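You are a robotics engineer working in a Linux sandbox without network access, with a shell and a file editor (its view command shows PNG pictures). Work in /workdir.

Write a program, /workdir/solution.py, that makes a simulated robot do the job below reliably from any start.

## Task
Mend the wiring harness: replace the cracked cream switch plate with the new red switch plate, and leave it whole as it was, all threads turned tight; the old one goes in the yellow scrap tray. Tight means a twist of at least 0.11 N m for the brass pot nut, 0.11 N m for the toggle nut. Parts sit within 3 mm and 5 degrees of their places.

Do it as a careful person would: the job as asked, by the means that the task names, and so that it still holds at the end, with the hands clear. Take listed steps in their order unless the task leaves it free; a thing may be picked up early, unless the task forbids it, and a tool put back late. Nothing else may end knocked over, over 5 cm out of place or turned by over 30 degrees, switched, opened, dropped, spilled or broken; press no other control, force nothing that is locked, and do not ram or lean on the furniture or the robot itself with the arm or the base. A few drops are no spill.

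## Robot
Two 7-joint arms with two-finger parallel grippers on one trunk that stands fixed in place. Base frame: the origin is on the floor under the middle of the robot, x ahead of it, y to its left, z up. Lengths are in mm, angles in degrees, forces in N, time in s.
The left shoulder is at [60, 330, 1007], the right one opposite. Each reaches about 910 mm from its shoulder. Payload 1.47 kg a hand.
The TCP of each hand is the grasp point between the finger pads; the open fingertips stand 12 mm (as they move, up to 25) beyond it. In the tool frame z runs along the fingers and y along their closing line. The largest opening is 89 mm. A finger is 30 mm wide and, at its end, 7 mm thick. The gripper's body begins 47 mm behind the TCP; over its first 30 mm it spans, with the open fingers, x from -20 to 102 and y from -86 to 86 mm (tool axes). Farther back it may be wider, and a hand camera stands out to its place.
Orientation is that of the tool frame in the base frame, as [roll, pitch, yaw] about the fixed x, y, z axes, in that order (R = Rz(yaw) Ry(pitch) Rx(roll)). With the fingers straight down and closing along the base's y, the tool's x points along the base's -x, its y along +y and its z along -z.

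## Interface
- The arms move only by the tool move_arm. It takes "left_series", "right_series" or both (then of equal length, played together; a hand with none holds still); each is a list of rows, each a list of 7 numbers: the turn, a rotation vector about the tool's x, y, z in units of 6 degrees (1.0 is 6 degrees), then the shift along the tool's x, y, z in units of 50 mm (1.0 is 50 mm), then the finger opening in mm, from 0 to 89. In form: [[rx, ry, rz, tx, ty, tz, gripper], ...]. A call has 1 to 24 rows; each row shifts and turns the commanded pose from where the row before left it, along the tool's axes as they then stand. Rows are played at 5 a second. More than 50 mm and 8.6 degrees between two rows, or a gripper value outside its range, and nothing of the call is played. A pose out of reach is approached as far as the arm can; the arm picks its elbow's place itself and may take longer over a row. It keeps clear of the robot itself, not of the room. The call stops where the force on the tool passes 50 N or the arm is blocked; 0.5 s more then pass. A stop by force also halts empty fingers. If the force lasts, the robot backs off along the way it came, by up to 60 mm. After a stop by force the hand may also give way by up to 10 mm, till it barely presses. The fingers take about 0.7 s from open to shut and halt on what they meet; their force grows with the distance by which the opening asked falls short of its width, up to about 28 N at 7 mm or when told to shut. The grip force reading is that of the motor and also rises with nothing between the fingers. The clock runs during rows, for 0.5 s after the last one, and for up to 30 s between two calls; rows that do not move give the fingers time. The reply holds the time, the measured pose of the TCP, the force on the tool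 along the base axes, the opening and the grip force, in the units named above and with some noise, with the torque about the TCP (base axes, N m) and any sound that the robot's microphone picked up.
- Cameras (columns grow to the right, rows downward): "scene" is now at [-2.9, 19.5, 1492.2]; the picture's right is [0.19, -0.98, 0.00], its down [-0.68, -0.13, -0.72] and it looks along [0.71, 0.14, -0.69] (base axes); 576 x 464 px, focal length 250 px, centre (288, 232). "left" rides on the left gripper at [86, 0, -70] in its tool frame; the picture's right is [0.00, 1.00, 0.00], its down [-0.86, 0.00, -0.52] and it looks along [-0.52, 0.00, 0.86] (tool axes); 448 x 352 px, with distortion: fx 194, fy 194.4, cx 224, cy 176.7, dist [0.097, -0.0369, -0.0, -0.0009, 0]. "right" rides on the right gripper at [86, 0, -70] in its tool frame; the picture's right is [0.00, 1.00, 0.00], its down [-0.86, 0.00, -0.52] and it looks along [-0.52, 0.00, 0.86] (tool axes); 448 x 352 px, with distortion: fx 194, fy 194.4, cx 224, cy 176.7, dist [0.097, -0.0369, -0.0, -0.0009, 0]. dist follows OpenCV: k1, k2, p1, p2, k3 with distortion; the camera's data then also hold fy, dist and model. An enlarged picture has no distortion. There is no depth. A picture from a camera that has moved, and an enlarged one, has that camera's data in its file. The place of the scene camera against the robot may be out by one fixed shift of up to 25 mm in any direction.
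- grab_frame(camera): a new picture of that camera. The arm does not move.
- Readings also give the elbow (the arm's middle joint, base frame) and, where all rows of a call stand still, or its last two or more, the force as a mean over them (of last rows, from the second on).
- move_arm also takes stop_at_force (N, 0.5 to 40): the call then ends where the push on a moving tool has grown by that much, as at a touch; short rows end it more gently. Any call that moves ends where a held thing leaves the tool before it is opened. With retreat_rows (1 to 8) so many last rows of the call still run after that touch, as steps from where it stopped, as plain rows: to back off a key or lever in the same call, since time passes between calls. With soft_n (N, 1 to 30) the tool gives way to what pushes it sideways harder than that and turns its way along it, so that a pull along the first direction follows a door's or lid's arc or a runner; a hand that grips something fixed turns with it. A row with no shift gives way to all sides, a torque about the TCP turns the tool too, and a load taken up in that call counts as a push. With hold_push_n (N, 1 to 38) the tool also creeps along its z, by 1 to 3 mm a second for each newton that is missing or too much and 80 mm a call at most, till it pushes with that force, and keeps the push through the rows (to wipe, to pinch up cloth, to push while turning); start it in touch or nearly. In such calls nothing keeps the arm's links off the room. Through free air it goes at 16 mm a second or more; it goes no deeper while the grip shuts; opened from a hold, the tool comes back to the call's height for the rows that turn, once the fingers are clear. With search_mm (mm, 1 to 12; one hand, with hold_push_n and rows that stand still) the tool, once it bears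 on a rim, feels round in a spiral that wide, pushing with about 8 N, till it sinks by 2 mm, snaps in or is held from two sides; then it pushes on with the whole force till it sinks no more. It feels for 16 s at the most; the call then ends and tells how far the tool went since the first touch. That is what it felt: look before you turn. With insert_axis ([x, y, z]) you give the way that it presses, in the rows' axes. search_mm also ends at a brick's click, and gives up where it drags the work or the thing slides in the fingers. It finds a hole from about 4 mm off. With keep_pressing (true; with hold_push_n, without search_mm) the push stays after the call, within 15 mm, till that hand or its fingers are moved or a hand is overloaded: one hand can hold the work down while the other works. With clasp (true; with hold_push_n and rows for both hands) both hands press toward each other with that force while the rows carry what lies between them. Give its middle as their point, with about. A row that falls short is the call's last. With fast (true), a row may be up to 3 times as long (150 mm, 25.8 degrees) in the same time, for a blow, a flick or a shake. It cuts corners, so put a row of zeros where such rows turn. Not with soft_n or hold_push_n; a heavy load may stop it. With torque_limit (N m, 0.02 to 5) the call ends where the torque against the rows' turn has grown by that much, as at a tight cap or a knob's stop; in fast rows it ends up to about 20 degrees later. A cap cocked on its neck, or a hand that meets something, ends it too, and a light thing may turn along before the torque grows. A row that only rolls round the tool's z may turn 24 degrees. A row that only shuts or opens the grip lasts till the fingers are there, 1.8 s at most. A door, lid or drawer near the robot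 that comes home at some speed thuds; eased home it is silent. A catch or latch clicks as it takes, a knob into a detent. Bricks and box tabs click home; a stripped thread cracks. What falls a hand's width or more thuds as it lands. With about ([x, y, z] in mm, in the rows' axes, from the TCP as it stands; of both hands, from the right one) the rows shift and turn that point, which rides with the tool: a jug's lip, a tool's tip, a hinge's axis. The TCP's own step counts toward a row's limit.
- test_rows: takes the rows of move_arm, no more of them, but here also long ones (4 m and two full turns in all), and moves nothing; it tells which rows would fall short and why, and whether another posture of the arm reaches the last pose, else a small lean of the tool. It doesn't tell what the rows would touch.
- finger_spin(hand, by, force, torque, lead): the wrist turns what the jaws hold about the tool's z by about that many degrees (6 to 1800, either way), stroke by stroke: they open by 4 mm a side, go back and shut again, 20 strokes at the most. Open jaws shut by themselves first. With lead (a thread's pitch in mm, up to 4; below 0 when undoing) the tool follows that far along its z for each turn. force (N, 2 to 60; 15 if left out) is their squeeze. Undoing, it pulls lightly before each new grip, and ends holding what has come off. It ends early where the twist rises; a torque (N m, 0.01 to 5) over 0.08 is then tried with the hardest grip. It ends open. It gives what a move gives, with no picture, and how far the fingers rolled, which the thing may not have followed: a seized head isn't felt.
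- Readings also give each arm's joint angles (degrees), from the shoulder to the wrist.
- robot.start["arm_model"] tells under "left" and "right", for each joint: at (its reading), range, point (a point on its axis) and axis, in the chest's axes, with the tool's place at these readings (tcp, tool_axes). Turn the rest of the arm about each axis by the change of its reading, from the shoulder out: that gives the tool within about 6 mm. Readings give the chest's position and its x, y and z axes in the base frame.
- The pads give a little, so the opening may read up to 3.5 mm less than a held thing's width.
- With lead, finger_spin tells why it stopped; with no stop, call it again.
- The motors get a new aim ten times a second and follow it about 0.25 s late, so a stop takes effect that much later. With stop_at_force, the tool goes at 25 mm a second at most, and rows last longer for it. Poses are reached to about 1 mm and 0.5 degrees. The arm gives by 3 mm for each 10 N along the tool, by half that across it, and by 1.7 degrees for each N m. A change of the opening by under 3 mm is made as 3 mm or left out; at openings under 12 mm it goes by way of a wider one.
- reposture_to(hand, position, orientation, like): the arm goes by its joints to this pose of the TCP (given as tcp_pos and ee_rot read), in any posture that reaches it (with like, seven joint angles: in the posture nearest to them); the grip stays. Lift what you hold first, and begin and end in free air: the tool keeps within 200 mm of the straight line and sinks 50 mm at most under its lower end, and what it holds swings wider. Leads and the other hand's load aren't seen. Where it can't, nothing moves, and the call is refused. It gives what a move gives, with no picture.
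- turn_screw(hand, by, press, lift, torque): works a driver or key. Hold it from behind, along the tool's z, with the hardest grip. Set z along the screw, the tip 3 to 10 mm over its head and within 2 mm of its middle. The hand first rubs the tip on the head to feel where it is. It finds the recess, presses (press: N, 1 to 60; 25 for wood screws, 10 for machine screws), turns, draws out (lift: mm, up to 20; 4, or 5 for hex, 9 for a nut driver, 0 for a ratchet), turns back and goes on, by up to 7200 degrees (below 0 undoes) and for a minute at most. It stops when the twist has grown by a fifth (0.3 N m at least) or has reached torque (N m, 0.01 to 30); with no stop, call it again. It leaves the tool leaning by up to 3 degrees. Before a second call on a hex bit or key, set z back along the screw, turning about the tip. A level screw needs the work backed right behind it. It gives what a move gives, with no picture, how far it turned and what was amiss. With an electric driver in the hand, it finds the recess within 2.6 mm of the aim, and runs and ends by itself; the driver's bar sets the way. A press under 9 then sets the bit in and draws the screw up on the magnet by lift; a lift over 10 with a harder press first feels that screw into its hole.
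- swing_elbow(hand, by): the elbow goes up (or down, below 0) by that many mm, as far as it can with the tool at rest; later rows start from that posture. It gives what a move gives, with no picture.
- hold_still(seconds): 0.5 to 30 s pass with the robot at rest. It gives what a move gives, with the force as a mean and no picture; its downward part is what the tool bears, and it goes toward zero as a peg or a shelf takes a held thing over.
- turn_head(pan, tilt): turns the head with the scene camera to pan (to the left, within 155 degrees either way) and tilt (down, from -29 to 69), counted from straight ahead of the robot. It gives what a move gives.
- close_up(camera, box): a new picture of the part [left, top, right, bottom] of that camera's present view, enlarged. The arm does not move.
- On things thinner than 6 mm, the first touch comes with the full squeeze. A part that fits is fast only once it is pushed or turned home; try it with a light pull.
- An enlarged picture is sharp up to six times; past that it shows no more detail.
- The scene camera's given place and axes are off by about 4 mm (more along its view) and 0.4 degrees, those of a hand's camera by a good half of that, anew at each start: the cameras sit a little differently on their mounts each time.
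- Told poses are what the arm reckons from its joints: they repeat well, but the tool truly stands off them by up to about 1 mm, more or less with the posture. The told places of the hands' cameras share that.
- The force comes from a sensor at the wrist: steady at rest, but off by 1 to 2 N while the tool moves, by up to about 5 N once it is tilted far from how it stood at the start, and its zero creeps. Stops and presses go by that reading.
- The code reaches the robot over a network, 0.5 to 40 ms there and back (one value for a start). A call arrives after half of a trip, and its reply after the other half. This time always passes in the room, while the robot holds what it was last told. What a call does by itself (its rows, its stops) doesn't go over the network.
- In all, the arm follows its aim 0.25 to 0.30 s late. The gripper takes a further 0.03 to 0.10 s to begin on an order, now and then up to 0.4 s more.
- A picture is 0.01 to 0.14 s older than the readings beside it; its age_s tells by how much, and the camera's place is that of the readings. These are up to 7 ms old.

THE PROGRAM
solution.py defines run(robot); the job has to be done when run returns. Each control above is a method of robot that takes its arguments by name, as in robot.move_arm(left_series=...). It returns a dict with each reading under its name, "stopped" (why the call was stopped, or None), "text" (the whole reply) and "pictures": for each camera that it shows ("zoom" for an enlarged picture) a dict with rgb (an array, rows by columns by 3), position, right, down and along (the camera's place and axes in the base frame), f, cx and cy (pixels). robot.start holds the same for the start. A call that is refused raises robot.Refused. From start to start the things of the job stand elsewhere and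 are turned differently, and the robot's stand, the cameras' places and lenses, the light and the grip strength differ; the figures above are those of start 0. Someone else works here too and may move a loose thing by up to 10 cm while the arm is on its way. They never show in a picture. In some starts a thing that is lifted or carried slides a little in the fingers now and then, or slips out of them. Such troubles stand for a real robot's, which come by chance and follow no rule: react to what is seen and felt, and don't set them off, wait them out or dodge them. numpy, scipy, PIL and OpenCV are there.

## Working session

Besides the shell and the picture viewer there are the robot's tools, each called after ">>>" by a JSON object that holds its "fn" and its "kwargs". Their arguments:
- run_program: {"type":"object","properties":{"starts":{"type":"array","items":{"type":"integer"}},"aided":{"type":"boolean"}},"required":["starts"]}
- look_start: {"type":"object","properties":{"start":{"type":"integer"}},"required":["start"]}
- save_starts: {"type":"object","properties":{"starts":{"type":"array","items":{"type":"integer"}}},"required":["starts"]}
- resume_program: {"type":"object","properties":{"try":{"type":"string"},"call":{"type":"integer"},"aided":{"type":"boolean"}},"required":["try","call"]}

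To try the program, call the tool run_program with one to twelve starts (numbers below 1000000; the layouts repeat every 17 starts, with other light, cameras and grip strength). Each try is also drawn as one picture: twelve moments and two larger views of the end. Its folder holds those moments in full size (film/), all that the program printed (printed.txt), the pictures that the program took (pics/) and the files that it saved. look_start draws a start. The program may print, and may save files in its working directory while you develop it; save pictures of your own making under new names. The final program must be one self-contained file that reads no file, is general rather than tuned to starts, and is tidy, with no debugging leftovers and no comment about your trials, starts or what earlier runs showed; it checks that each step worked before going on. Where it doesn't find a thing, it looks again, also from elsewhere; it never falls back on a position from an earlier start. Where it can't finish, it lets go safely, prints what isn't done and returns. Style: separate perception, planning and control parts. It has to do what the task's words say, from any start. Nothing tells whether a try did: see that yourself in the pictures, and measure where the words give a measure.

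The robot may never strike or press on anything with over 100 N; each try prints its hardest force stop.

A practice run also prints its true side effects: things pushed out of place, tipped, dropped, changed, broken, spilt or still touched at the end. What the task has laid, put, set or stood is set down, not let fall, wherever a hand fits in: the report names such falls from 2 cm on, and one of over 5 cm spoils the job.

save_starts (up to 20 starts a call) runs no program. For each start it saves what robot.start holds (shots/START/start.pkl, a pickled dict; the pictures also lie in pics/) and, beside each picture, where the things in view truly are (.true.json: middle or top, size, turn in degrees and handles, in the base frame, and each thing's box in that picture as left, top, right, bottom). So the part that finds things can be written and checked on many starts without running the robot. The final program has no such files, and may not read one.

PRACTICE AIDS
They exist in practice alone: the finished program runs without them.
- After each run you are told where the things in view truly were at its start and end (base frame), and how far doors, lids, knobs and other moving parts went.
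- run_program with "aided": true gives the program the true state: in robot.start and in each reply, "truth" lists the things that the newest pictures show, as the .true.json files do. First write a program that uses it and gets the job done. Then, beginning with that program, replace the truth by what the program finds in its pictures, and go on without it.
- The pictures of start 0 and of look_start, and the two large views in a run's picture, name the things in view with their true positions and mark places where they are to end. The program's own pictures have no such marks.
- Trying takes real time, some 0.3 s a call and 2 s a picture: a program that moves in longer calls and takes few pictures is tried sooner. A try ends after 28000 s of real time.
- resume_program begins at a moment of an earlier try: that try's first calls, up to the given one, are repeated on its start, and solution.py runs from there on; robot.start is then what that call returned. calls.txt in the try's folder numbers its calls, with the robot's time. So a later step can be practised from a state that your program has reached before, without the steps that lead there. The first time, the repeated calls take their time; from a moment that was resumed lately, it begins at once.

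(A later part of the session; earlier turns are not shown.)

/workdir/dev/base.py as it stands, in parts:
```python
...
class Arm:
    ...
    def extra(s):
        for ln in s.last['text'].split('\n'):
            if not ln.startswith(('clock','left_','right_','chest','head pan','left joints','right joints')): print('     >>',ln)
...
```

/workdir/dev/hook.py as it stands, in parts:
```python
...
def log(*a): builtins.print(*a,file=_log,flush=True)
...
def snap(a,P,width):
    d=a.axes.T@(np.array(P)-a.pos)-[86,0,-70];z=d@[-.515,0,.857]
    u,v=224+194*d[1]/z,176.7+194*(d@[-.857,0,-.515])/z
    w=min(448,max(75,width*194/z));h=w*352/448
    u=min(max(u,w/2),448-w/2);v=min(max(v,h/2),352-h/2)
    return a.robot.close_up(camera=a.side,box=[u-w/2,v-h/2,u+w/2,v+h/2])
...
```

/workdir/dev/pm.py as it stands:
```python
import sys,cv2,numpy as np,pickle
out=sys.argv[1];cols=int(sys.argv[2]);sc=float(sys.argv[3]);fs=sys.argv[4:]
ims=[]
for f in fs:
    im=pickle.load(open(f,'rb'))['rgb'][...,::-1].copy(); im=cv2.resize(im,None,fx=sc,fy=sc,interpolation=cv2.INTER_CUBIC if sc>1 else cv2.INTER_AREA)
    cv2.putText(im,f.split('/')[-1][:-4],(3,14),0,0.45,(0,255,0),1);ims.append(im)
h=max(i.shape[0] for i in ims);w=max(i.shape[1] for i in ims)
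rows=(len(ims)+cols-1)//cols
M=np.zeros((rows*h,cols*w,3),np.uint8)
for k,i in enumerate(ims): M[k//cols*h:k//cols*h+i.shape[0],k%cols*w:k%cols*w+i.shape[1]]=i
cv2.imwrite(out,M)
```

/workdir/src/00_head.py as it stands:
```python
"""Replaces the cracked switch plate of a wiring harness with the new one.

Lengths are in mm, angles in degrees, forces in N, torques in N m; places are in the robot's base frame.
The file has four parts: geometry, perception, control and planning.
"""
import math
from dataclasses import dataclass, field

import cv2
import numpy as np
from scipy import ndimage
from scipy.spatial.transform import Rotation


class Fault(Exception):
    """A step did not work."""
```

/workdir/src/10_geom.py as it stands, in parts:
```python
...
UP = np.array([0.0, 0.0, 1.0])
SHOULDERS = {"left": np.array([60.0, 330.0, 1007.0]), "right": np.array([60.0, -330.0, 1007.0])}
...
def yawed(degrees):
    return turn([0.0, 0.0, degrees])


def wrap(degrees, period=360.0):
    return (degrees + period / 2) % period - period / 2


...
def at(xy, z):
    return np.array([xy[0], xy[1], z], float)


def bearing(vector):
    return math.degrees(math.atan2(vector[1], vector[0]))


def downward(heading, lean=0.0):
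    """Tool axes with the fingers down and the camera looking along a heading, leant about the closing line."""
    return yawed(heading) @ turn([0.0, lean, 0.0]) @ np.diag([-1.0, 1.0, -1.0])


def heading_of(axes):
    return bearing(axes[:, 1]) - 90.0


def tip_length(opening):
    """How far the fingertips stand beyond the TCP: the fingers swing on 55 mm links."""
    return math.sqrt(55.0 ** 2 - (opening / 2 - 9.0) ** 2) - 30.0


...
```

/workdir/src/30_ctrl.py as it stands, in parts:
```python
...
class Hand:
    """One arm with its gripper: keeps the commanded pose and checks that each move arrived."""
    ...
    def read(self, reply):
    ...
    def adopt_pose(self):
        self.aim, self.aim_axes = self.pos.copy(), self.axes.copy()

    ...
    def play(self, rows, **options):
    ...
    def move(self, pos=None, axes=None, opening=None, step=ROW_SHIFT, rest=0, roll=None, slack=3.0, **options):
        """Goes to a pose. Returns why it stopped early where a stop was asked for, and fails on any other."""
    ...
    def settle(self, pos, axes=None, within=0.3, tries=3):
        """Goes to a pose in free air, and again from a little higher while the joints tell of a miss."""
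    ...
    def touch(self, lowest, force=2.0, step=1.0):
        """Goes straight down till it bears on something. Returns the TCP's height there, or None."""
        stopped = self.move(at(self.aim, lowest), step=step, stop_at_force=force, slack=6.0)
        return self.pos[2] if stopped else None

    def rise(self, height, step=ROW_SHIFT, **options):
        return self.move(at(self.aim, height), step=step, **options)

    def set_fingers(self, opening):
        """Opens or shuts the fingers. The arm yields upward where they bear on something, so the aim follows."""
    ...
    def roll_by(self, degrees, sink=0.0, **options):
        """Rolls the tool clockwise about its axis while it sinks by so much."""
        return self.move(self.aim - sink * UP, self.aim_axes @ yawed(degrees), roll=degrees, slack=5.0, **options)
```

```bash
cd /workdir && cat > dev/build.sh <<'E'
#!/bin/bash
# usage: dev/build.sh extra...   (dev build of solution.py)
cd /workdir && cat src/00_head.py src/10_geom.py src/30_ctrl.py dev/hook.py "$@" > solution.py
E
chmod +x dev/build.sh; cat > dev/e9.py <<'E'
def plate_pose(centre,heading,lean,depth,opening=38):
    ax=downward(heading,lean)
    corner=np.array(centre,float)-depth*UP
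    s=math.sin(math.radians(lean))
    if lean>0:
        ahead=min(depth/math.tan(math.radians(lean)),30*math.cos(math.radians(lean)))-depth*math.tan(math.radians(lean))
        corner=corner+yawed(heading)[:,0]*ahead/2
        tip=corner+15*ax[:,0]
    else: tip=corner
    return tip-tip_length(opening)*ax[:,2],ax
@guarded
def run(robot):
    H=np.array([540.,-10]);R=np.array([652.,-17,916]);ry=-77;Y=np.array([624.,157])
    a=Hand(robot,'right'); l=Hand(robot,'left')
    a.rise(1060);a.move([450,-300,1080])
    l.move(at(H,1060),downward(90),50);l.move(at(H,1003),rest=2);snap(l,[*H,944],120)
    p,ax=plate_pose(at(H,943),90,0,5)
    l.settle(p+12*UP);l.move(p,step=4,stop_at_force=4);snap(l,[*H,944],120)
    l.set_fingers(0);snap(l,[*H,944],120)
    l.rise(p[2]+14,step=1.5,stop_at_force=6);l.rise(p[2]+40,step=4,stop_at_force=6);snap(l,[*H,984],200)
    l.move(at(Y,p[2]+40),downward(179));l.rise(945);l.touch(915,step=1.5);snap(l,[*Y,910],200);l.set_fingers(46);l.rise(1000,step=15);snap(l,[*Y,905],250)
    l.move([400,330,1100],downward(90))
    p,ax=plate_pose(R,ry,30,6.5)
    a.move(p+90*UP,ax,50,rest=2);snap(a,R,250)
    a.move(p+20*UP,rest=2);snap(a,R,200)
    a.settle(p+8*UP);z=a.touch(p[2]-8);log('touch',z,p[2]);a.rise(z+1.2);snap(a,R,200)
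    a.set_fingers(0);snap(a,R,200)
    z0=a.aim[2]
    a.rise(z0+70,step=6);snap(a,R+70*UP,200)
    p,ax=plate_pose(at(H,943),-90,30,6.5);p[2]=z0+27
    a.move(p+43*UP,ax,rest=2);snap(a,[*H,975],200)
    a.settle(p+32*UP);snap(a,[*H,975],200);snap(a,[*H,975],40);snap(a,[*(H+[0,56]),975],40)
    a.touch(p[2]+14,step=1.5,force=3);snap(a,[*H,957],200);snap(a,[*H,957],40);snap(a,[*(H+[0,56]),957],40)
    a.touch(p[2]-3,force=3);snap(a,[*H,950],200);snap(a,[*H,950],40);snap(a,[*(H+[0,56]),950],40)
    log('goal z',p[2])
E
dev/build.sh dev/e9.py && python3 dev/mock.py 12; tail -3 runs/012_start12/calls.txt | cut -c1-200
```

```text
mock ok 44.40000000000006
271 414.6 s close_up
272 420.0 s move_arm
273 420.7 s move_arm
```

>>> {"fn": "resume_program", "kwargs": {"try": "012_start12", "call": 273, "aided": true}}

```text
start 12: the program ran to its end; ended at 478 s after 52 calls; force stops 0; side effects: sp new is still touched; picture: runs/013_start12/film.png
truly, at the start (base frame, mm): new red switch plate middle [652.0, -17.0, 916.0], turned -77.0 degrees; black dress washer middle [540.0, -10.0, 946.0], turned -90.0 degrees; black dress washer middle [540.0, -64.0, 946.0], turned -90.0 degrees; dome knob middle [540.0, -10.0, 964.0], turned -90.0 degrees; dome knob middle [540.0, -64.0, 964.0], turned -90.0 degrees; toggle nut middle [540.0, 46.0, 947.0], turned -90.0 degrees; cracked cream switch plate middle [540.0, -10.0, 943.0], turned -90.0 degrees; scrap top [624.0, 157.0, 904.0], turned -91.0 degrees; harness holder middle [540.0, -10.0, 935.0], turned -90.0 degrees; peg board middle [602.0, -188.0, 910.0], turned -90.0 degrees; yellow scrap tray middle [624.0, 157.0, 912.0], turned -91.0 degrees; plate rest middle [677.0, -12.0, 907.0],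 turned -77.0 degrees
truly, at the end (base frame, mm): new red switch plate middle [540.0, -11.0, 951.0], turned -90.0 degrees; black dress washer middle [630.0, -315.0, 902.0], turned -90.0 degrees; black dress washer middle [630.0, -270.0, 902.0], turned -103.0 degrees; dome knob middle [579.0, -271.0, 909.0], turned -90.0 degrees; dome knob middle [522.0, -270.0, 909.0], turned -90.0 degrees; toggle nut middle [631.0, -211.0, 911.0], turned -113.0 degrees; cracked cream switch plate middle [623.0, 156.0, 905.0], turned -1.0 degrees; scrap top [624.0, 157.0, 904.0], turned -91.0 degrees; harness holder middle [540.0, -10.0, 935.0], turned -90.0 degrees; plate rest middle [677.0, -12.0, 907.0], turned -77.0 degrees; peg board middle [602.0, -188.0, 910.0], turned -90.0 degrees; yellow scrap tray middle [624.0, 157.0, 912.0], turned -91.0 degrees; dull control plate middle [790.0, 80.0, 901.0], turned -95.0 degrees; water beaker middle [850.0, -120.0, 960.0], turned -90.0 degrees; old bridge plate middle [790.0, -300.0, 906.0], turned -78.0 degrees
truly, parts that move: buffing wheel turns from 0 (shut) to 360 (open) degrees: 0 at the start, 0 to 0 on the way, 0 at the end
```

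```bash
cd /workdir && cut -c1-190 runs/013_start12/log.txt | grep -v ' pic '; python3 dev/pm.py /tmp/m.png 5 0.75 runs/013_start12/p*.pkl
```

```text
1 r2  t422 [539.6, -9.7, 1060.1] [180.0, -0.1, 90.1] j7 -55.2 F [-0.2, -0.2, -0.4] Tz -0.01 op 47.5 0.0
     TRUTH domkno[522,-270,909]/-90/0 domkno[579,-271,909]/-90/0 drewas[630,-270,902]/-103/0 drewas[630,-315,902]/-90/0 harhol[540,-10,935]/-90/0 pegboa[602,-188,910]/-90/0 plares[677,-12,90
2 r8  t424 [450.0, -300.1, 1079.2] [-180.0, -0.2, 90.1] j7 -82.8 F [0.1, -0.8, -0.4] Tz -0.01 op 47.5 0.1
3 l11  t427 [540.2, -9.3, 1060.5] [179.8, -0.2, -89.9] j7 -58.5 F [0.3, -0.2, 0.1] Tz 0.0 op 50.2 0.1
4 l4  t430 [540.3, -9.8, 1002.2] [-179.9, 0.1, -89.9] j7 -59.3 F [0.5, -0.1, 0.4] Tz 0.0 op 50.2 0.2
6 l3  t431 [540.5, -9.6, 973.7] [-179.9, 0.0, -89.9] j7 -59.5 F [0.5, -0.1, 0.3] Tz 0.0 op 50.2 0.0
7 l4  t432 [539.5, -10.0, 973.8] [-179.9, 0.0, -89.9] j7 -59.4 F [0.6, -0.1, 0.4] Tz 0.0 op 50.2 0.1
8 l4  t433 [540.0, -10.0, 974.6] [-179.9, 0.0, -89.9] j7 -59.4 F [0.3, 0.0, 0.5] Tz 0.0 op 50.2 0.1
9 l3 {'stop_at_force': 4} t434 [539.9, -10.1, 962.7] [-179.9, 0.0, -89.9] j7 -59.4 F [0.3, -0.1, 0.5] Tz 0.0 op 50.2 0.0
11 l1  t436 [540.9, -9.8, 964.4] [179.9, -0.1, -89.9] j7 -59.6 F [2.6, 0.1, 2.9] Tz 0.01 op 38.0 28.3
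     TRUTH swipla[540,-10,944]/-90/1
13 l8 {'stop_at_force': 6} t438 [540.2, -10.2, 974.6] [179.6, 0.0, -89.9] j7 -59.5 F [1.0, 0.1, -0.2] Tz 0.01 op 38.0 28.1
     TRUTH swipla[540,-10,954]/-90/1
14 l7 {'stop_at_force': 6} t440 [539.7, -10.5, 1000.1] [179.6, 0.0, -89.9] j7 -59.2 F [0.4, -0.1, 0.3] Tz 0.0 op 38.0 28.6
     TRUTH swipla[539,-10,980]/-90/1
16 l12  t443 [624.2, 157.2, 999.9] [179.9, 0.2, -1.0] j7 6.6 F [0.4, 0.1, 0.2] Tz 0.0 op 38.0 27.4
     TRUTH swipla[623,157,980]/-1/1
17 l2  t444 [623.8, 156.5, 944.2] [179.9, 0.1, -1.1] j7 5.7 F [0.5, 0.1, 0.6] Tz 0.01 op 38.0 27.9
     TRUTH swipla[623,156,924]/-1/1
18 l20 {'stop_at_force': 2.0} t446 [624.2, 157.0, 928.2] [179.9, 0.2, -1.1] j7 5.4 F [0.8, -0.2, 0.7] Tz -0.01 op 38.0 27.6
     >> stopped in row 12 (left hand): touch
     TRUTH swipla[623,156,908]/-1/1
20 l1  t448 [624.1, 157.0, 928.1] [179.9, 0.2, -1.1] j7 5.4 F [0.5, -0.1, 0.3] Tz 0.0 op 46.5 0.1
     TRUTH swipla[623,156,905]/-1/0
21 l5  t449 [624.4, 156.7, 1000.0] [179.9, 0.2, -1.1] j7 7.1 F [0.5, 0.0, -0.2] Tz 0.01 op 46.5 0.0
23 l12  t452 [400.6, 330.3, 1100.2] [-179.9, 0.0, -90.2] j7 -72.3 F [-0.1, 0.0, 0.3] Tz 0.0 op 46.5 0.1
24 r11  t455 [651.9, -20.0, 1027.7] [179.9, -30.0, 103.0] j7 -89.9 F [-0.1, -0.8, -0.5] Tz -0.02 op 50.8 0.0
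26 r4  t456 [652.3, -20.2, 957.5] [179.9, -30.0, 102.9] j7 -94.9 F [-0.3, -0.8, -0.9] Tz -0.04 op 50.8 0.0
28 r3  t457 [651.7, -20.2, 945.7] [179.9, -30.0, 103.0] j7 -95.7 F [0.0, -1.0, -0.7] Tz -0.03 op 50.8 0.1
29 r4  t459 [652.6, -19.1, 945.8] [179.9, -30.0, 103.0] j7 -95.5 F [-0.3, -0.9, -1.1] Tz -0.03 op 50.8 0.0
30 r4  t460 [652.7, -20.2, 945.5] [179.9, -30.0, 102.9] j7 -95.6 F [-0.3, -0.8, -0.5] Tz -0.04 op 50.8 0.0
31 r4  t461 [652.6, -19.2, 946.0] [179.9, -30.0, 103.0] j7 -95.5 F [0.0, -0.5, -0.3] Tz 0.0 op 50.8 0.0
32 r16 {'stop_at_force': 2.0} t465 [652.6, -19.4, 935.0] [179.9, -30.0, 103.0] j7 -96.2 F [-0.6, -0.7, -0.3] Tz -0.04 op 50.8 0.1
     >> stopped in row 14 (right hand): touch
touch 935.0 937.8567228744548
33 r1  t465 [652.6, -19.2, 935.8] [179.9, -30.0, 102.9] j7 -96.1 F [-0.2, -0.1, -0.6] Tz -0.01 op 50.8 0.0
35 r1  t467 [652.9, -19.0, 936.8] [-179.7, -30.1, 103.2] j7 -96.1 F [-0.5, -0.8, 2.0] Tz -0.03 op 38.0 27.8
37 r12  t470 [652.8, -20.3, 1006.6] [-179.7, -30.1, 103.2] j7 -91.1 F [-0.4, -0.3, -0.6] Tz -0.02 op 38.0 28.3
     TRUTH swipla[652,-18,986]/-77/0
39 r5  t472 [539.9, -13.3, 1007.1] [-180.0, -30.1, 90.2] j7 -82.0 F [-0.4, -0.4, -0.5] Tz -0.03 op 38.0 27.9
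     TRUTH swipla[540,-11,986]/-90/0
41 r3  t473 [540.0, -13.1, 996.0] [-180.0, -30.1, 90.2] j7 -82.9 F [0.0, -0.5, -0.5] Tz 0.01 op 38.0 27.9
     TRUTH swipla[540,-11,975]/-90/0
45 r12 {'stop_at_force': 3} t476 [540.0, -12.9, 978.3] [-179.9, -30.1, 90.2] j7 -84.4 F [-0.1, -0.6, -1.0] Tz 0.0 op 38.0 28.1
     TRUTH swipla[540,-11,958]/-90/0
49 r17 {'stop_at_force': 3} t478 [540.1, -12.8, 971.3] [-179.9, -30.3, 90.2] j7 -85.2 F [-0.6, -0.6, -0.9] Tz -0.05 op 38.0 27.8
     >> stopped in row 10 (right hand): touch
     TRUTH swipla[540,-11,951]/-90/0
goal z 963.2
```

View /tmp/m.png

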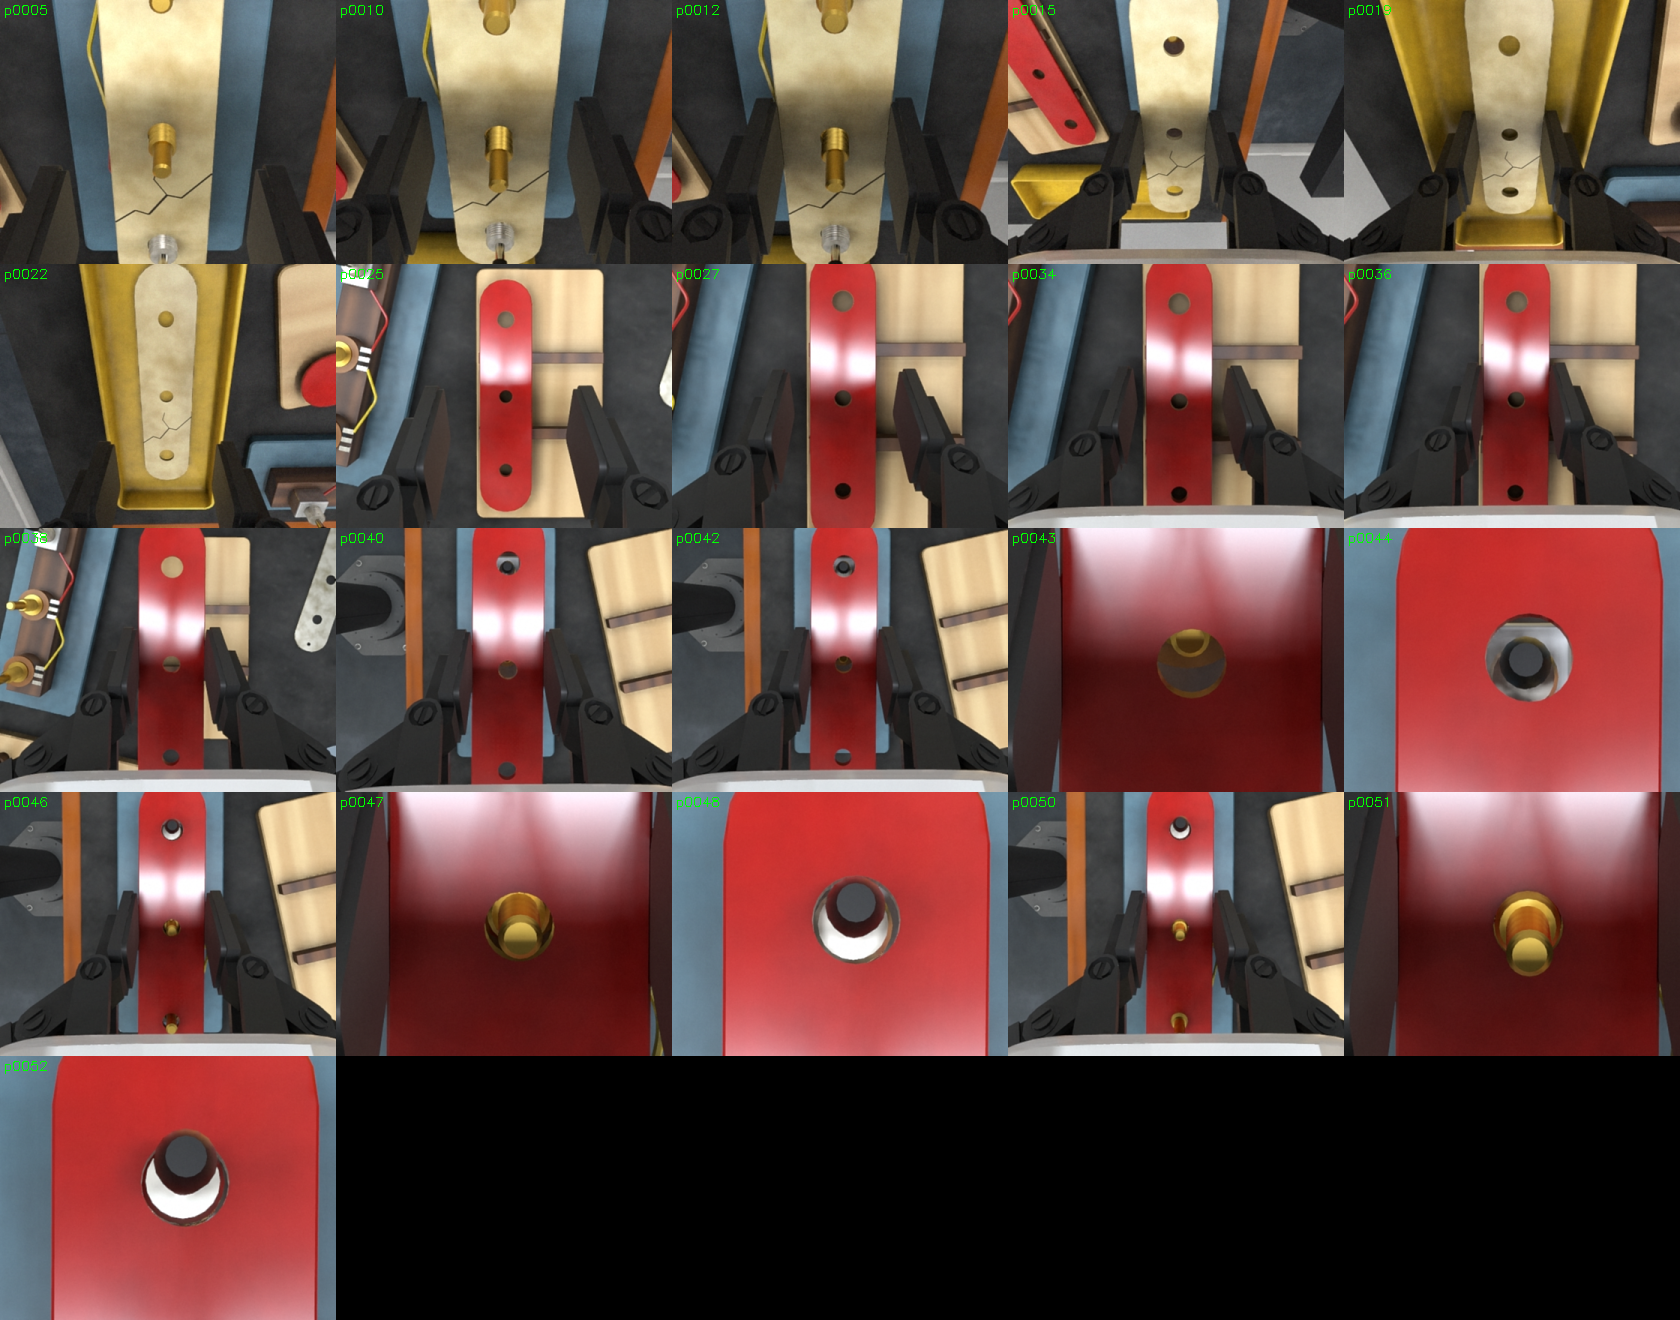

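```bash
cd /workdir && cat > dev/e10.py <<'E'
def plate_pose(centre,heading,lean,depth,opening=38):
    ax=downward(heading,lean)
    corner=np.array(centre,float)-depth*UP
    if lean>0:
        ahead=min(depth/math.tan(math.radians(lean)),30*math.cos(math.radians(lean)))-depth*math.tan(math.radians(lean))
        corner=corner+yawed(heading)[:,0]*ahead/2
        tip=corner+15*ax[:,0]
    else: tip=corner
    return tip-tip_length(opening)*ax[:,2],ax
def probe(a,p,top,offs,name):
    res=[]
    for o in offs:
        a.rise(p[2]+top+3,step=3)
        a.move(p+[*o,top],rest=1);b=a.pos-p
        z=a.touch(p[2]-3,force=3);d=a.pos-p
        log('PROBE',name,o,'above',b,'end',d,'F',a.force);res.append(d[2])
    return res
@guarded
def run(robot):
    H=np.array([540.,-10]);R=np.array([652.,-17,916]);ry=-77;Y=np.array([624.,157]);K=H+[0,-54];T=H+[0,56]
    a=Hand(robot,'right'); l=Hand(robot,'left')
    a.rise(1060);a.move([450,-300,1080])
    l.move(at(H,1060),downward(90),50);l.move(at(H,1003))
    p,ax=plate_pose(at(H,943),90,0,5)
    l.move(p+12*UP,opening=46,rest=1);l.move(p,step=4,stop_at_force=4)
    l.set_fingers(0)
    l.rise(p[2]+14,step=1.5,stop_at_force=6);l.rise(p[2]+40,step=4,stop_at_force=6)
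    l.move(at(Y,p[2]+40),downward(179));l.rise(935);l.touch(915,step=1.5);l.set_fingers(46);l.rise(1000,step=15)
    l.move([400,330,1100],downward(90))
    p,ax=plate_pose(R,ry,30,6.5)
    a.move(p+90*UP,ax,50)
    a.move(p+8*UP,rest=2);z=a.touch(p[2]-8);a.rise(z+1.2)
    a.set_fingers(0)
    z0=a.aim[2]
    a.rise(z0+70,step=6)
    p,ax=plate_pose(at(H,943),-90,30,6.5);p[2]=z0+27;p[1]+=1
    a.move(p+43*UP,ax,rest=2)
    a.settle(p+32*UP);a.touch(p[2]+14,step=1.5,force=3)
    probe(a,p,13,[(0,0),(0,1),(0,-1),(1,0),(-1,0),(0,1.7),(0,-1.7),(1.7,0),(-1.7,0),(.5,.5),(-.5,.5)],'plate')
    a.rise(p[2]+16,step=3);a.move(p+[1.2,-1.2,13],rest=1);a.touch(p[2]-3,force=3)
    a.play([[0.]*6+[0.]]*3,hold_push_n=4,search_mm=3,insert_axis=[float(v) for v in a.axes.T@-UP]);a.adopt_pose();log('after search',a.pos-p)
    snap(a,[*H,945],200)
    a.set_fingers(46);a.rise(1010,step=10);a.move(at(H,1010),downward(-90),34,rest=1);snap(a,[*H,945],200)
    for W,P in (([630,-270],K),([630,-315],H)):
        a.move(at(W,1000),opening=36);a.move(at(W,932),rest=1);z=a.touch(915);a.rise(z+0.9);a.set_fingers(0);z0=a.aim[2]
        a.rise(1003,step=10);a.move(at(P,1003),rest=1);snap(a,[*P,975],50)
        p=at(P,z0+44);a.settle(p+26*UP);a.touch(p[2]+13,step=1.5,force=3)
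        if P is K: probe(a,p,12,[(0,0),(0,1),(0,-1),(1,0),(-1,0),(0,1.7),(0,-1.7),(1.7,0),(-1.7,0),(0,0)],'washer')
        else:
            a.move(p+[1.3,1.3,12],rest=1);a.touch(p[2]-3,force=3);snap(a,[*P,950],50)
            a.play([[0.]*6+[0.]]*3,hold_push_n=4,search_mm=3);a.adopt_pose();log('after search',a.pos-p)
        a.set_fingers(34);a.rise(1003,step=10);snap(a,[*P,950],50)
E
dev/build.sh dev/e10.py && python3 dev/mock.py 12
```

```text
mock ok 177.29999999999905
```

>>> {"fn": "resume_program", "kwargs": {"try": "012_start12", "call": 273, "aided": true}}

```text
start 12: the program ran to its end; ended at 602 s after 126 calls; force stops 0; side effects: sp holder is still touched; picture: runs/014_start12/film.png
truly, at the start (base frame, mm): new red switch plate middle [652.0, -17.0, 916.0], turned -77.0 degrees; black dress washer middle [540.0, -10.0, 946.0], turned -90.0 degrees; black dress washer middle [540.0, -64.0, 946.0], turned -90.0 degrees; dome knob middle [540.0, -10.0, 964.0], turned -90.0 degrees; dome knob middle [540.0, -64.0, 964.0], turned -90.0 degrees; toggle nut middle [540.0, 46.0, 947.0], turned -90.0 degrees; cracked cream switch plate middle [540.0, -10.0, 943.0], turned -90.0 degrees; scrap top [624.0, 157.0, 904.0], turned -91.0 degrees; harness holder middle [540.0, -10.0, 935.0], turned -90.0 degrees; peg board middle [602.0, -188.0, 910.0], turned -90.0 degrees; yellow scrap tray middle [624.0, 157.0, 912.0], turned -91.0 degrees; plate rest middle [677.0, -12.0, 907.0], turned -77.0 degrees
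truly, at the end (base frame, mm): new red switch plate middle [540.0, -10.0, 943.0], turned -90.0 degrees; black dress washer middle [598.0, -388.0, 902.0], turned -84.0 degrees; black dress washer middle [540.0, -64.0, 946.0], turned -106.0 degrees; brass pot nut middle [677.0, -167.0, 910.0], turned -113.0 degrees; dome knob middle [579.0, -271.0, 909.0], turned -90.0 degrees; brass pot nut middle [677.0, -210.0, 910.0], turned -112.0 degrees; dome knob middle [522.0, -270.0, 909.0], turned -90.0 degrees; cracked cream switch plate middle [623.0, 156.0, 905.0], turned -1.0 degrees; scrap top [624.0, 157.0, 904.0], turned -91.0 degrees; harness holder middle [540.0, -10.0, 935.0], turned -90.0 degrees; plate rest middle [677.0, -12.0, 907.0], turned -77.0 degrees; yellow scrap tray middle [624.0, 157.0, 912.0], turned -91.0 degrees; peg board middle [602.0, -188.0, 910.0], turned -90.0 degrees; dull control plate middle [790.0, 80.0, 901.0], turned -95.0 degrees; water beaker middle [850.0, -120.0, 960.0], turned -90.0 degrees; old bridge plate middle [790.0, -300.0, 906.0], turned -78.0 degrees
EXC Fault('the right arm did not reach [541.  -9. 982.]') 312
```

```bash
cd /workdir; grep -E -A2 'PROBE|search' runs/014_start12/log.txt | grep -vE '^[0-9]+ r[0-9]+  t|^--' | cut -c1-220; python3 dev/pm.py /tmp/m.png 4 0.85 runs/014_start12/p*.pkl
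```

```text
PROBE plate (0, 0) above [-0.1  0.6 13.3] end [ 0.2  0.6 12.2] F [-0.1 -0.5  0.2]
     TRUTH swipla[540,-9,959]/-90/0
PROBE plate (0, 1) above [ 0.5  1.2 12.4] end [ 0.5  1.2 11.9] F [-0.2 -1.3 -0.4]
     TRUTH swipla[540,-8,959]/-90/0
PROBE plate (0, -1) above [ 0.   0.2 13.3] end [ 0.1 -0.2 11. ] F [-0.2 -1.  -0.7]
     TRUTH swipla[540,-10,960]/-90/0
PROBE plate (1, 0) above [ 1.5  0.9 13.2] end [ 1.4  0.8 12.1] F [-0.3 -0.2 -0.1]
     TRUTH swipla[541,-9,959]/-90/0
PROBE plate (-1, 0) above [-1.1  0.8 13.3] end [-0.9  0.8 12.1] F [-0.3 -0.2 -0.2]
     TRUTH swipla[539,-9,959]/-90/0
PROBE plate (0, 1.7) above [ 0.4  1.1 13.3] end [ 0.5  1.2 12.2] F [-1.  -3.5  0.4]
     TRUTH swipla[540,-8,958]/-90/0
PROBE plate (0, -1.7) above [ 0.2 -0.5 13. ] end [ 0.4 -0.4  1.6] F [ 0.3  0.1 -0.4]
     TRUTH swipla[540,-10,959]/-90/0
PROBE plate (1.7, 0) above [ 1.8  0.7 13. ] end [ 2.   0.6 12.1] F [-0.1 -0.4 -0.1]
     TRUTH swipla[542,-9,959]/-90/0
PROBE plate (-1.7, 0) above [-1.9  1.1 13.4] end [-1.7  1.2 12.2] F [-0.7 -0.5  0.2]
     TRUTH swipla[538,-8,958]/-90/0
PROBE plate (0.5, 0.5) above [ 0.5  1.3 12.9] end [ 0.5  1.  12.1] F [-0.6 -0.4  0. ]
     TRUTH swipla[540,-8,959]/-90/0
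PROBE plate (-0.5, 0.5) above [-0.5  1.2 12.8] end [-0.6  1.1 12. ] F [-0.3 -0.4  0.1]
     TRUTH swipla[539,-8,959]/-90/0
64 r3 {'hold_push_n': 4, 'search_mm': 3, 'insert_axis': [-0.5, 1.3877787807814457e-16, 0.8660254037844388]} t518 [539.6, -12.0, 964.8] [179.2, -29.7, 90.7] j7 -85.2 F [0.5, -0.9, 0.3] Tz -0.01 op 38.0 28.1
     >> the right tool went since the first touch: [-2.3, 0.2, -10.7]
     >> stopped in row 3 (right hand): it sank and bears again, or is held from two sides
after search [-0.4 -0.2  1.3]
65 pic right
PROBE washer (0, 0) above [ 0.5  0.5 12.8] end [0.1 0.1 7.8] F [-0.3 -0.2 -0.3]
     TRUTH drewas[540,-64,963]/-103/3
PROBE washer (0, 1) above [ 0.3  1.2 12.7] end [0.2 1.  9.2] F [ 0.2 -0.4  0.2]
     TRUTH drewas[540,-63,962]/-103/3
PROBE washer (0, -1) above [ 0.4 -0.9 11.9] end [ 0.  -0.7  0.2] F [-0.2 -0.2  0.4]
     TRUTH drewas[540,-65,963]/-103/3
PROBE washer (1, 0) above [ 1.2  0.2 12.1] end [1.  0.2 8.9] F [-0.1 -0.3  0.4]
     TRUTH drewas[541,-64,961]/-103/3
PROBE washer (-1, 0) above [-1.   0.  11.9] end [-0.3 -0.2  0.2] F [-0.1  0.1  0.2]
     TRUTH drewas[539,-64,963]/-103/3
PROBE washer (0, 1.7) above [ 0.1  1.6 12.1] end [-0.3  1.5  9.2] F [-0.1 -0.5  0.7]
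     TRUTH drewas[540,-62,962]/-103/3
PROBE washer (0, -1.7) above [ 0.  -1.5 11.6] end [ 0.2 -0.8  7.6] F [-0.7  0.2 -0.6]
     TRUTH drewas[540,-65,963]/-103/3
PROBE washer (1.7, 0) above [ 1.3  0.  12.6] end [1.8 0.1 8.7] F [ 0.  -0.3  0.2]
     TRUTH drewas[542,-64,962]/-103/3
PROBE washer (-1.7, 0) above [-1.7 -0.1 11.8] end [-1.  -0.2  9. ] F [ 0.2 -0.9  0.3]
     TRUTH drewas[538,-64,963]/-103/3
PROBE washer (0, 0) above [ 0.4  0.1 12.3] end [0.1 0.  7.9] F [-0.4 -0.7 -0.5]
     TRUTH drewas[540,-64,946]/-106/0
```

View /tmp/m.png

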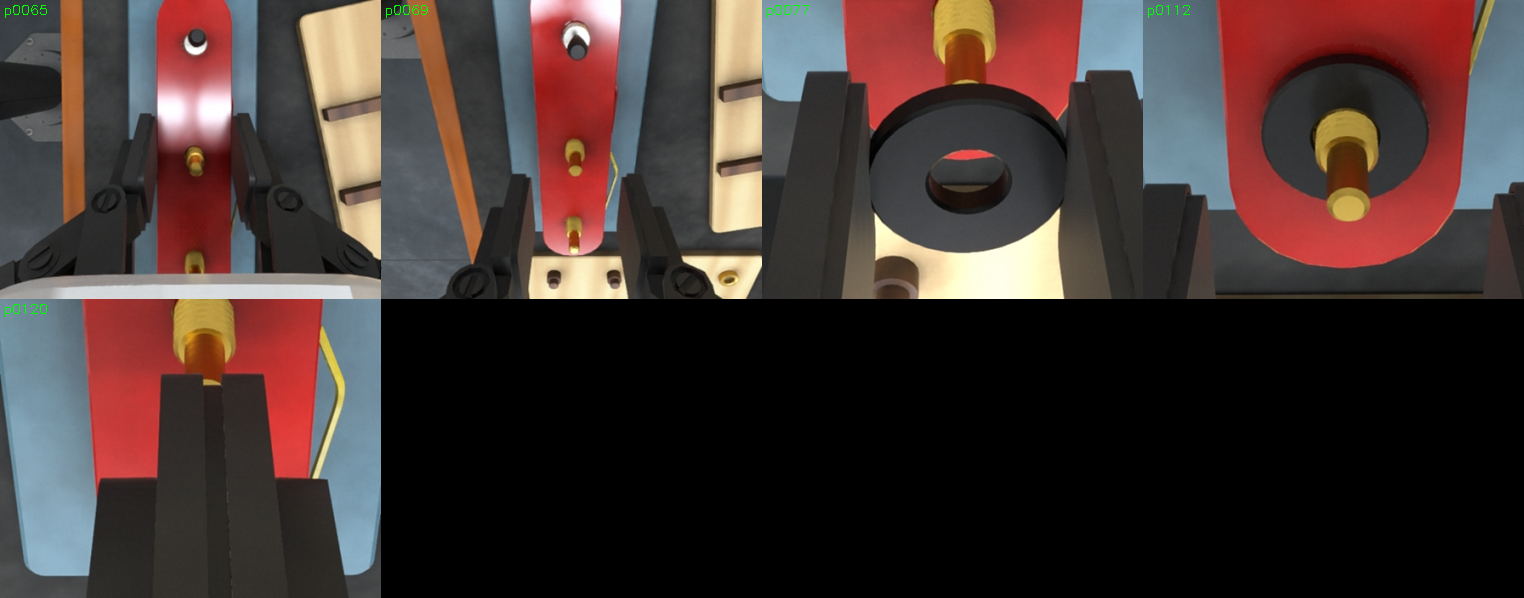

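```bash
cd /workdir && grep -n 'drewas\[\(6\|59\)' runs/014_start12/log.txt | cut -c1-260; sed -n '/^110 /,$p' runs/014_start12/log.txt | cut -c1-200 | head -30; sed -n '/^62 /,/^70 /p' runs/014_start12/log.txt | cut -c1-200
```

```text
2:     TRUTH domkno[522,-270,909]/-90/0 domkno[579,-271,909]/-90/0 drewas[630,-270,902]/-103/0 drewas[630,-315,902]/-90/0 harhol[540,-10,935]/-90/0 pegboa[602,-188,910]/-90/0 plares[677,-12,907]/-77/0 potnut[677,-167,910]/-113/0 scrtra[624,157,912]/-91/0 swipl
157:     TRUTH drewas[630,-270,903]/-103/3
159:     TRUTH drewas[630,-270,981]/-103/3
253:     TRUTH drewas[601,-380,902]/-83/0
256:     TRUTH drewas[598,-388,902]/-84/0
110 r1  t581 [540.1, -64.0, 977.5] [-179.9, 0.2, 90.0] j7 -60.0 F [-0.2, -0.6, -0.2] Tz -0.01 op 34.3 0.1
     TRUTH drewas[540,-64,946]/-106/0
111 r3  t582 [539.8, -64.2, 1003.3] [-180.0, 0.1, 90.0] j7 -60.1 F [-0.1, -0.5, -0.2] Tz -0.02 op 34.3 0.0
112 pic right
113 r7  t584 [630.5, -314.6, 1000.8] [-179.9, 0.0, 90.0] j7 -89.5 F [-0.4, -0.1, -0.3] Tz -0.01 op 34.3 0.1
114 r3  t585 [630.0, -315.2, 931.8] [-179.9, 0.2, 90.0] j7 -89.4 F [-0.3, -0.2, -0.1] Tz -0.01 op 34.3 0.2
     TRUTH drewas[601,-380,902]/-83/0
115 r17 {'stop_at_force': 2.0} t588 [630.5, -315.5, 924.6] [-179.9, 0.2, 89.9] j7 -89.5 F [-0.4, -0.2, 0.6] Tz 0.0 op 34.3 0.1
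     >> stopped in row 10 (right hand): touch
     TRUTH drewas[598,-388,902]/-84/0
116 r1  t588 [630.6, -315.6, 925.7] [-179.9, 0.2, 90.0] j7 -89.5 F [-0.4, -0.1, 0.3] Tz -0.01 op 34.3 0.0
117 r1  t590 [630.6, -315.6, 925.8] [-179.9, 0.2, 89.9] j7 -89.5 F [-0.5, -0.3, 0.1] Tz 0.0 op 0.0 22.9
118 r8  t592 [630.4, -315.6, 1003.2] [-180.0, 0.2, 89.9] j7 -89.2 F [0.2, -0.5, -0.4] Tz -0.01 op 0.0 22.7
119 r9  t594 [540.4, -9.9, 1003.4] [-180.0, 0.2, 90.0] j7 -54.2 F [-0.4, -0.8, -0.4] Tz -0.01 op 0.0 22.8
120 pic right
121 r3  t595 [540.6, -10.4, 995.1] [-179.9, 0.2, 89.9] j7 -54.3 F [0.1, -0.4, 0.0] Tz -0.01 op 0.0 22.4
122 r4  t597 [540.5, -10.0, 995.7] [-179.9, 0.2, 90.0] j7 -54.2 F [-0.4, -0.2, -0.2] Tz 0.0 op 0.0 22.7
123 r4  t598 [540.4, -10.2, 996.5] [-179.9, -0.3, 90.0] j7 -54.5 F [-0.4, -0.1, 0.0] Tz -0.01 op 0.0 22.5
124 r4  t599 [539.5, -10.3, 995.8] [-179.9, -0.3, 90.0] j7 -54.5 F [-0.1, -0.5, 0.1] Tz 0.0 op 0.0 22.4
125 r9 {'stop_at_force': 3} t601 [539.2, -10.2, 990.4] [-179.9, -0.3, 90.0] j7 -54.4 F [-0.5, -0.5, 0.5] Tz 0.0 op 0.0 23.1
     >> stopped in row 7 (right hand): touch
126 r2  t602 [541.0, -8.9, 990.2] [179.6, 0.0, 89.9] j7 -53.9 F [-3.3, -3.0, 12.2] Tz -0.02 op 0.0 21.7
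Traceback (most recent call last):
  File "solution.py", line 259, in run
    try: return f(Spy(robot))
                ~^^^^^^^^^^^^
  File "solution.py", line 312, in run
    a.move(p+[1.3,1.3,12],rest=1);a.touch(p[2]-3,force=3);snap(a,[*P,950],50)
    ~~~~~~^^^^^^^^^^^^^^^^^^^^^^^
  File "solution.py", line 164, in move
62 r2  t512 [541.5, -11.8, 976.4] [-180.0, -30.0, 90.0] j7 -84.1 F [-0.3, -0.4, -0.8] Tz -0.02 op 38.0 27.7
     TRUTH swipla[542,-9,956]/-90/0
63 r16 {'stop_at_force': 3} t514 [541.6, -12.3, 975.6] [-180.0, -30.0, 90.0] j7 -84.2 F [-0.2, 0.0, 0.1] Tz 0.02 op 38.0 27.4
     >> stopped in row 5 (right hand): touch
     TRUTH swipla[542,-10,955]/-90/0
64 r3 {'hold_push_n': 4, 'search_mm': 3, 'insert_axis': [-0.5, 1.3877787807814457e-16, 0.8660254037844388]} t518 [539.6, -12.0, 964.8] [179.2, -29.7, 90.7] j7 -85.2 F [0.5, -0.9, 0.3] Tz -0.01 op 38.0
     >> the right tool went since the first touch: [-2.3, 0.2, -10.7]
     >> stopped in row 3 (right hand): it sank and bears again, or is held from two sides
     TRUTH swipla[540,-10,945]/-90/1
after search [-0.4 -0.2  1.3]
65 pic right
66 r1  t519 [539.6, -12.0, 964.7] [179.2, -29.7, 90.7] j7 -85.2 F [-0.2, -0.6, -0.5] Tz -0.01 op 46.5 0.1
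     TRUTH swipla[540,-10,943]/-90/0
67 r5  t521 [539.0, -12.1, 1010.1] [179.2, -29.7, 90.6] j7 -81.4 F [-0.6, -0.2, -0.4] Tz -0.04 op 46.5 0.1
68 r5  t522 [539.7, -10.5, 1010.1] [180.0, -0.2, 90.2] j7 -56.4 F [-0.3, -0.5, -0.5] Tz 0.0 op 34.3 0.1
69 pic right
70 r7  t525 [630.0, -270.6, 1000.2] [-180.0, 0.1, 89.9] j7 -85.4 F [-0.2, -0.5, -0.2] Tz 0.0 op 34.3 0.1
```

```bash
cd /workdir && cat > dev/e11.py <<'E'
def pick(a,W,w,zs):
    a.move(at(W,1000),downward(-90),w+10,rest=1);snap(a,[*W,zs],120);a.move(at(W,zs+32),rest=1);snap(a,[*W,zs],50);z=a.touch(zs+15);a.rise(z+0.9);a.set_fingers(0);z0=a.aim[2]
    a.rise(1003,step=10);return z0-zs
def nutz(robot,P):
    return [(t['centre'],t['yaw'],t['tilt']) for t in robot.truth if 'nut' in t['name'] and np.linalg.norm(np.array(t['centre'][:2])-P)<10]
@guarded
def run(robot):
    H=np.array([540.,-10]);K=H+[0,-54];T=H+[0,56]
    a=Hand(robot,'right')
    a.rise(1003)
    h=pick(a,[598,-388],26,900)
    a.move(at(H,1003),rest=1);snap(a,[*H,975],50)
    p=at(H,944+h);a.move(p+[1,1,26],rest=1);a.touch(p[2]-3,step=1.5,force=3);snap(a,[*H,950],50)
    a.play([[0.]*6+[0.]]*3,hold_push_n=4,search_mm=3);a.adopt_pose();log('after search',a.pos-p)
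    a.set_fingers(34);a.rise(1003,step=10)
    for W,P,w,zb,off in (([677,-167],K,17,948,(0,0)),([677,-210],H,17,948,(1.2,0.3)),([631,-211],T,20,944,(-0.3,1.2))):
        h=pick(a,W,w,908)
        hd=wrap(bearing(at(P,0)-SHOULDERS['right'])-180+110)
        a.move(at(P,1003),rest=1);snap(a,[*P,975],50)
        p=at(P,zb+h);a.move(p+[0,0,28],downward(hd),rest=1);a.touch(p[2]+12,step=1.5,force=3);a.move(p+[*off,12],rest=1);a.touch(p[2]-3,force=2);log('NUT touch',a.pos-p,nutz(robot,P));snap(a,[*P,955],40)
        a.roll_by(225,0.5);log('NUT first',a.pos-p,nutz(robot,P));snap(a,[*P,955],40)
        a.set_fingers(w+8);a.roll_by(-225);a.move(p+[0,0,0.5],step=2,stop_at_force=3)
        for k in range(7 if P is not T else 6):
            a.set_fingers(0);a.roll_by(225,0.5,torque_limit=0.1);log('NUT',k,a.pos-p,nutz(robot,P),a.stopped)
            a.set_fingers(w+8);a.move(p+[0,0,0.5],downward(hd),roll=-225)
        snap(a,[*P,950],40)
        if P is K:
            r=robot.finger_spin(hand='right',by=900,force=20,torque=0.16);a.read(r);a.adopt_pose();a.aim_opening=a.opening
        elif P is H:
            done=False
            for k in range(4):
                a.set_fingers(0)
                for j in range(15):
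                    a.roll_by(15,0,torque_limit=0.1);log('STEP',k,j,a.twist,nutz(robot,P),a.stopped)
                    if a.stopped or abs(a.twist)>0.1: done=True;break
                if done:break
                a.set_fingers(w+8);a.move(p+[0,0,0.5],downward(hd),roll=-225)
            for j in range(12):
                if abs(a.twist)>0.22:break
                a.roll_by(2,0,rest=2);log('FINE',j,a.twist,heading_of(a.axes),nutz(robot,P))
        else:
            for k in range(5):
                a.set_fingers(0);a.roll_by(225,0.5,torque_limit=0.1);log('FAST',k,a.twist,nutz(robot,P),a.stopped)
                if a.stopped:break
                a.set_fingers(w+8);a.move(p+[0,0,0.5],downward(hd),roll=-225)
        snap(a,[*P,950],40)
        a.set_fingers(w+10);a.rise(1003)
    for W,P in (([522,-270],K),([579,-271],H)):
        a.move(at(W,1000),downward(-90),32,rest=1);snap(a,[*W,910],120);a.move(at(W,929),rest=1);snap(a,[*W,910],60);a.set_fingers(0)
        a.rise(1005,step=15);a.move(at(P,1005),rest=1);snap(a,[*P,975],60)
        a.settle(at(P,1000));a.touch(975,force=3);log('KNOB',a.pos);snap(a,[*P,965],60)
        a.touch(975,force=12);log('KNOB',a.pos)
        a.touch(975,force=24);log('KNOB',a.pos);snap(a,[*P,965],60)
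        a.set_fingers(32);a.rise(1010,step=10)
    a.rise(1060);snap(a,[*H,950],250)
E
dev/build.sh dev/e11.py && python3 dev/mock.py 12 && cat /tmp/mock/log.txt | tail -3 | cut -c1-200
```

```text
mock ok 360.499999999993
307 r2  t360 [540.0, -10.0, 1060.0] [180.0, 0.0, 90.0] j7 -49.660884841715124 F [0.0, 0.0, 0.0] Tz 0.0 op 32.0 0
     >> 
308 pic right
```

>>> {"fn": "resume_program", "kwargs": {"try": "014_start12", "call": 388, "aided": true}}

```text
start 12: the program ran to its end; ended at 895 s after 203 calls; force stops 0; side effects: none; picture: runs/015_start12/film.png
truly, at the start (base frame, mm): new red switch plate middle [652.0, -17.0, 916.0], turned -77.0 degrees; black dress washer middle [540.0, -10.0, 946.0], turned -90.0 degrees; black dress washer middle [540.0, -64.0, 946.0], turned -90.0 degrees; dome knob middle [540.0, -10.0, 964.0], turned -90.0 degrees; dome knob middle [540.0, -64.0, 964.0], turned -90.0 degrees; toggle nut middle [540.0, 46.0, 947.0], turned -90.0 degrees; cracked cream switch plate middle [540.0, -10.0, 943.0], turned -90.0 degrees; scrap top [624.0, 157.0, 904.0], turned -91.0 degrees; harness holder middle [540.0, -10.0, 935.0], turned -90.0 degrees; peg board middle [602.0, -188.0, 910.0], turned -90.0 degrees; yellow scrap tray middle [624.0, 157.0, 912.0], turned -91.0 degrees; plate rest middle [677.0, -12.0, 907.0], turned -77.0 degrees
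truly, at the end (base frame, mm): new red switch plate middle [540.0, -10.0, 943.0], turned -91.0 degrees; black dress washer middle [540.0, -10.0, 946.0], turned -129.0 degrees; black dress washer middle [540.0, -64.0, 946.0], turned 78.0 degrees; brass pot nut middle [540.0, -64.0, 951.0], turned -75.0 degrees; brass pot nut middle [540.0, -10.0, 951.0], turned -72.0 degrees; toggle nut middle [540.0, 46.0, 953.0], turned 59.0 degrees; cracked cream switch plate middle [623.0, 156.0, 905.0], turned -1.0 degrees; scrap top [624.0, 157.0, 904.0], turned -91.0 degrees; harness holder middle [540.0, -10.0, 935.0], turned -90.0 degrees; yellow scrap tray middle [624.0, 157.0, 912.0], turned -91.0 degrees; plate rest middle [677.0, -12.0, 907.0], turned -77.0 degrees; peg board middle [602.0, -188.0, 910.0], turned -90.0 degrees; dull control plate middle [790.0, 80.0, 901.0], turned -95.0 degrees; water beaker middle [850.0, -120.0, 960.0], turned -90.0 degrees
EXC Fault('the right arm did not reach [540.  46. 970.]') 287
```

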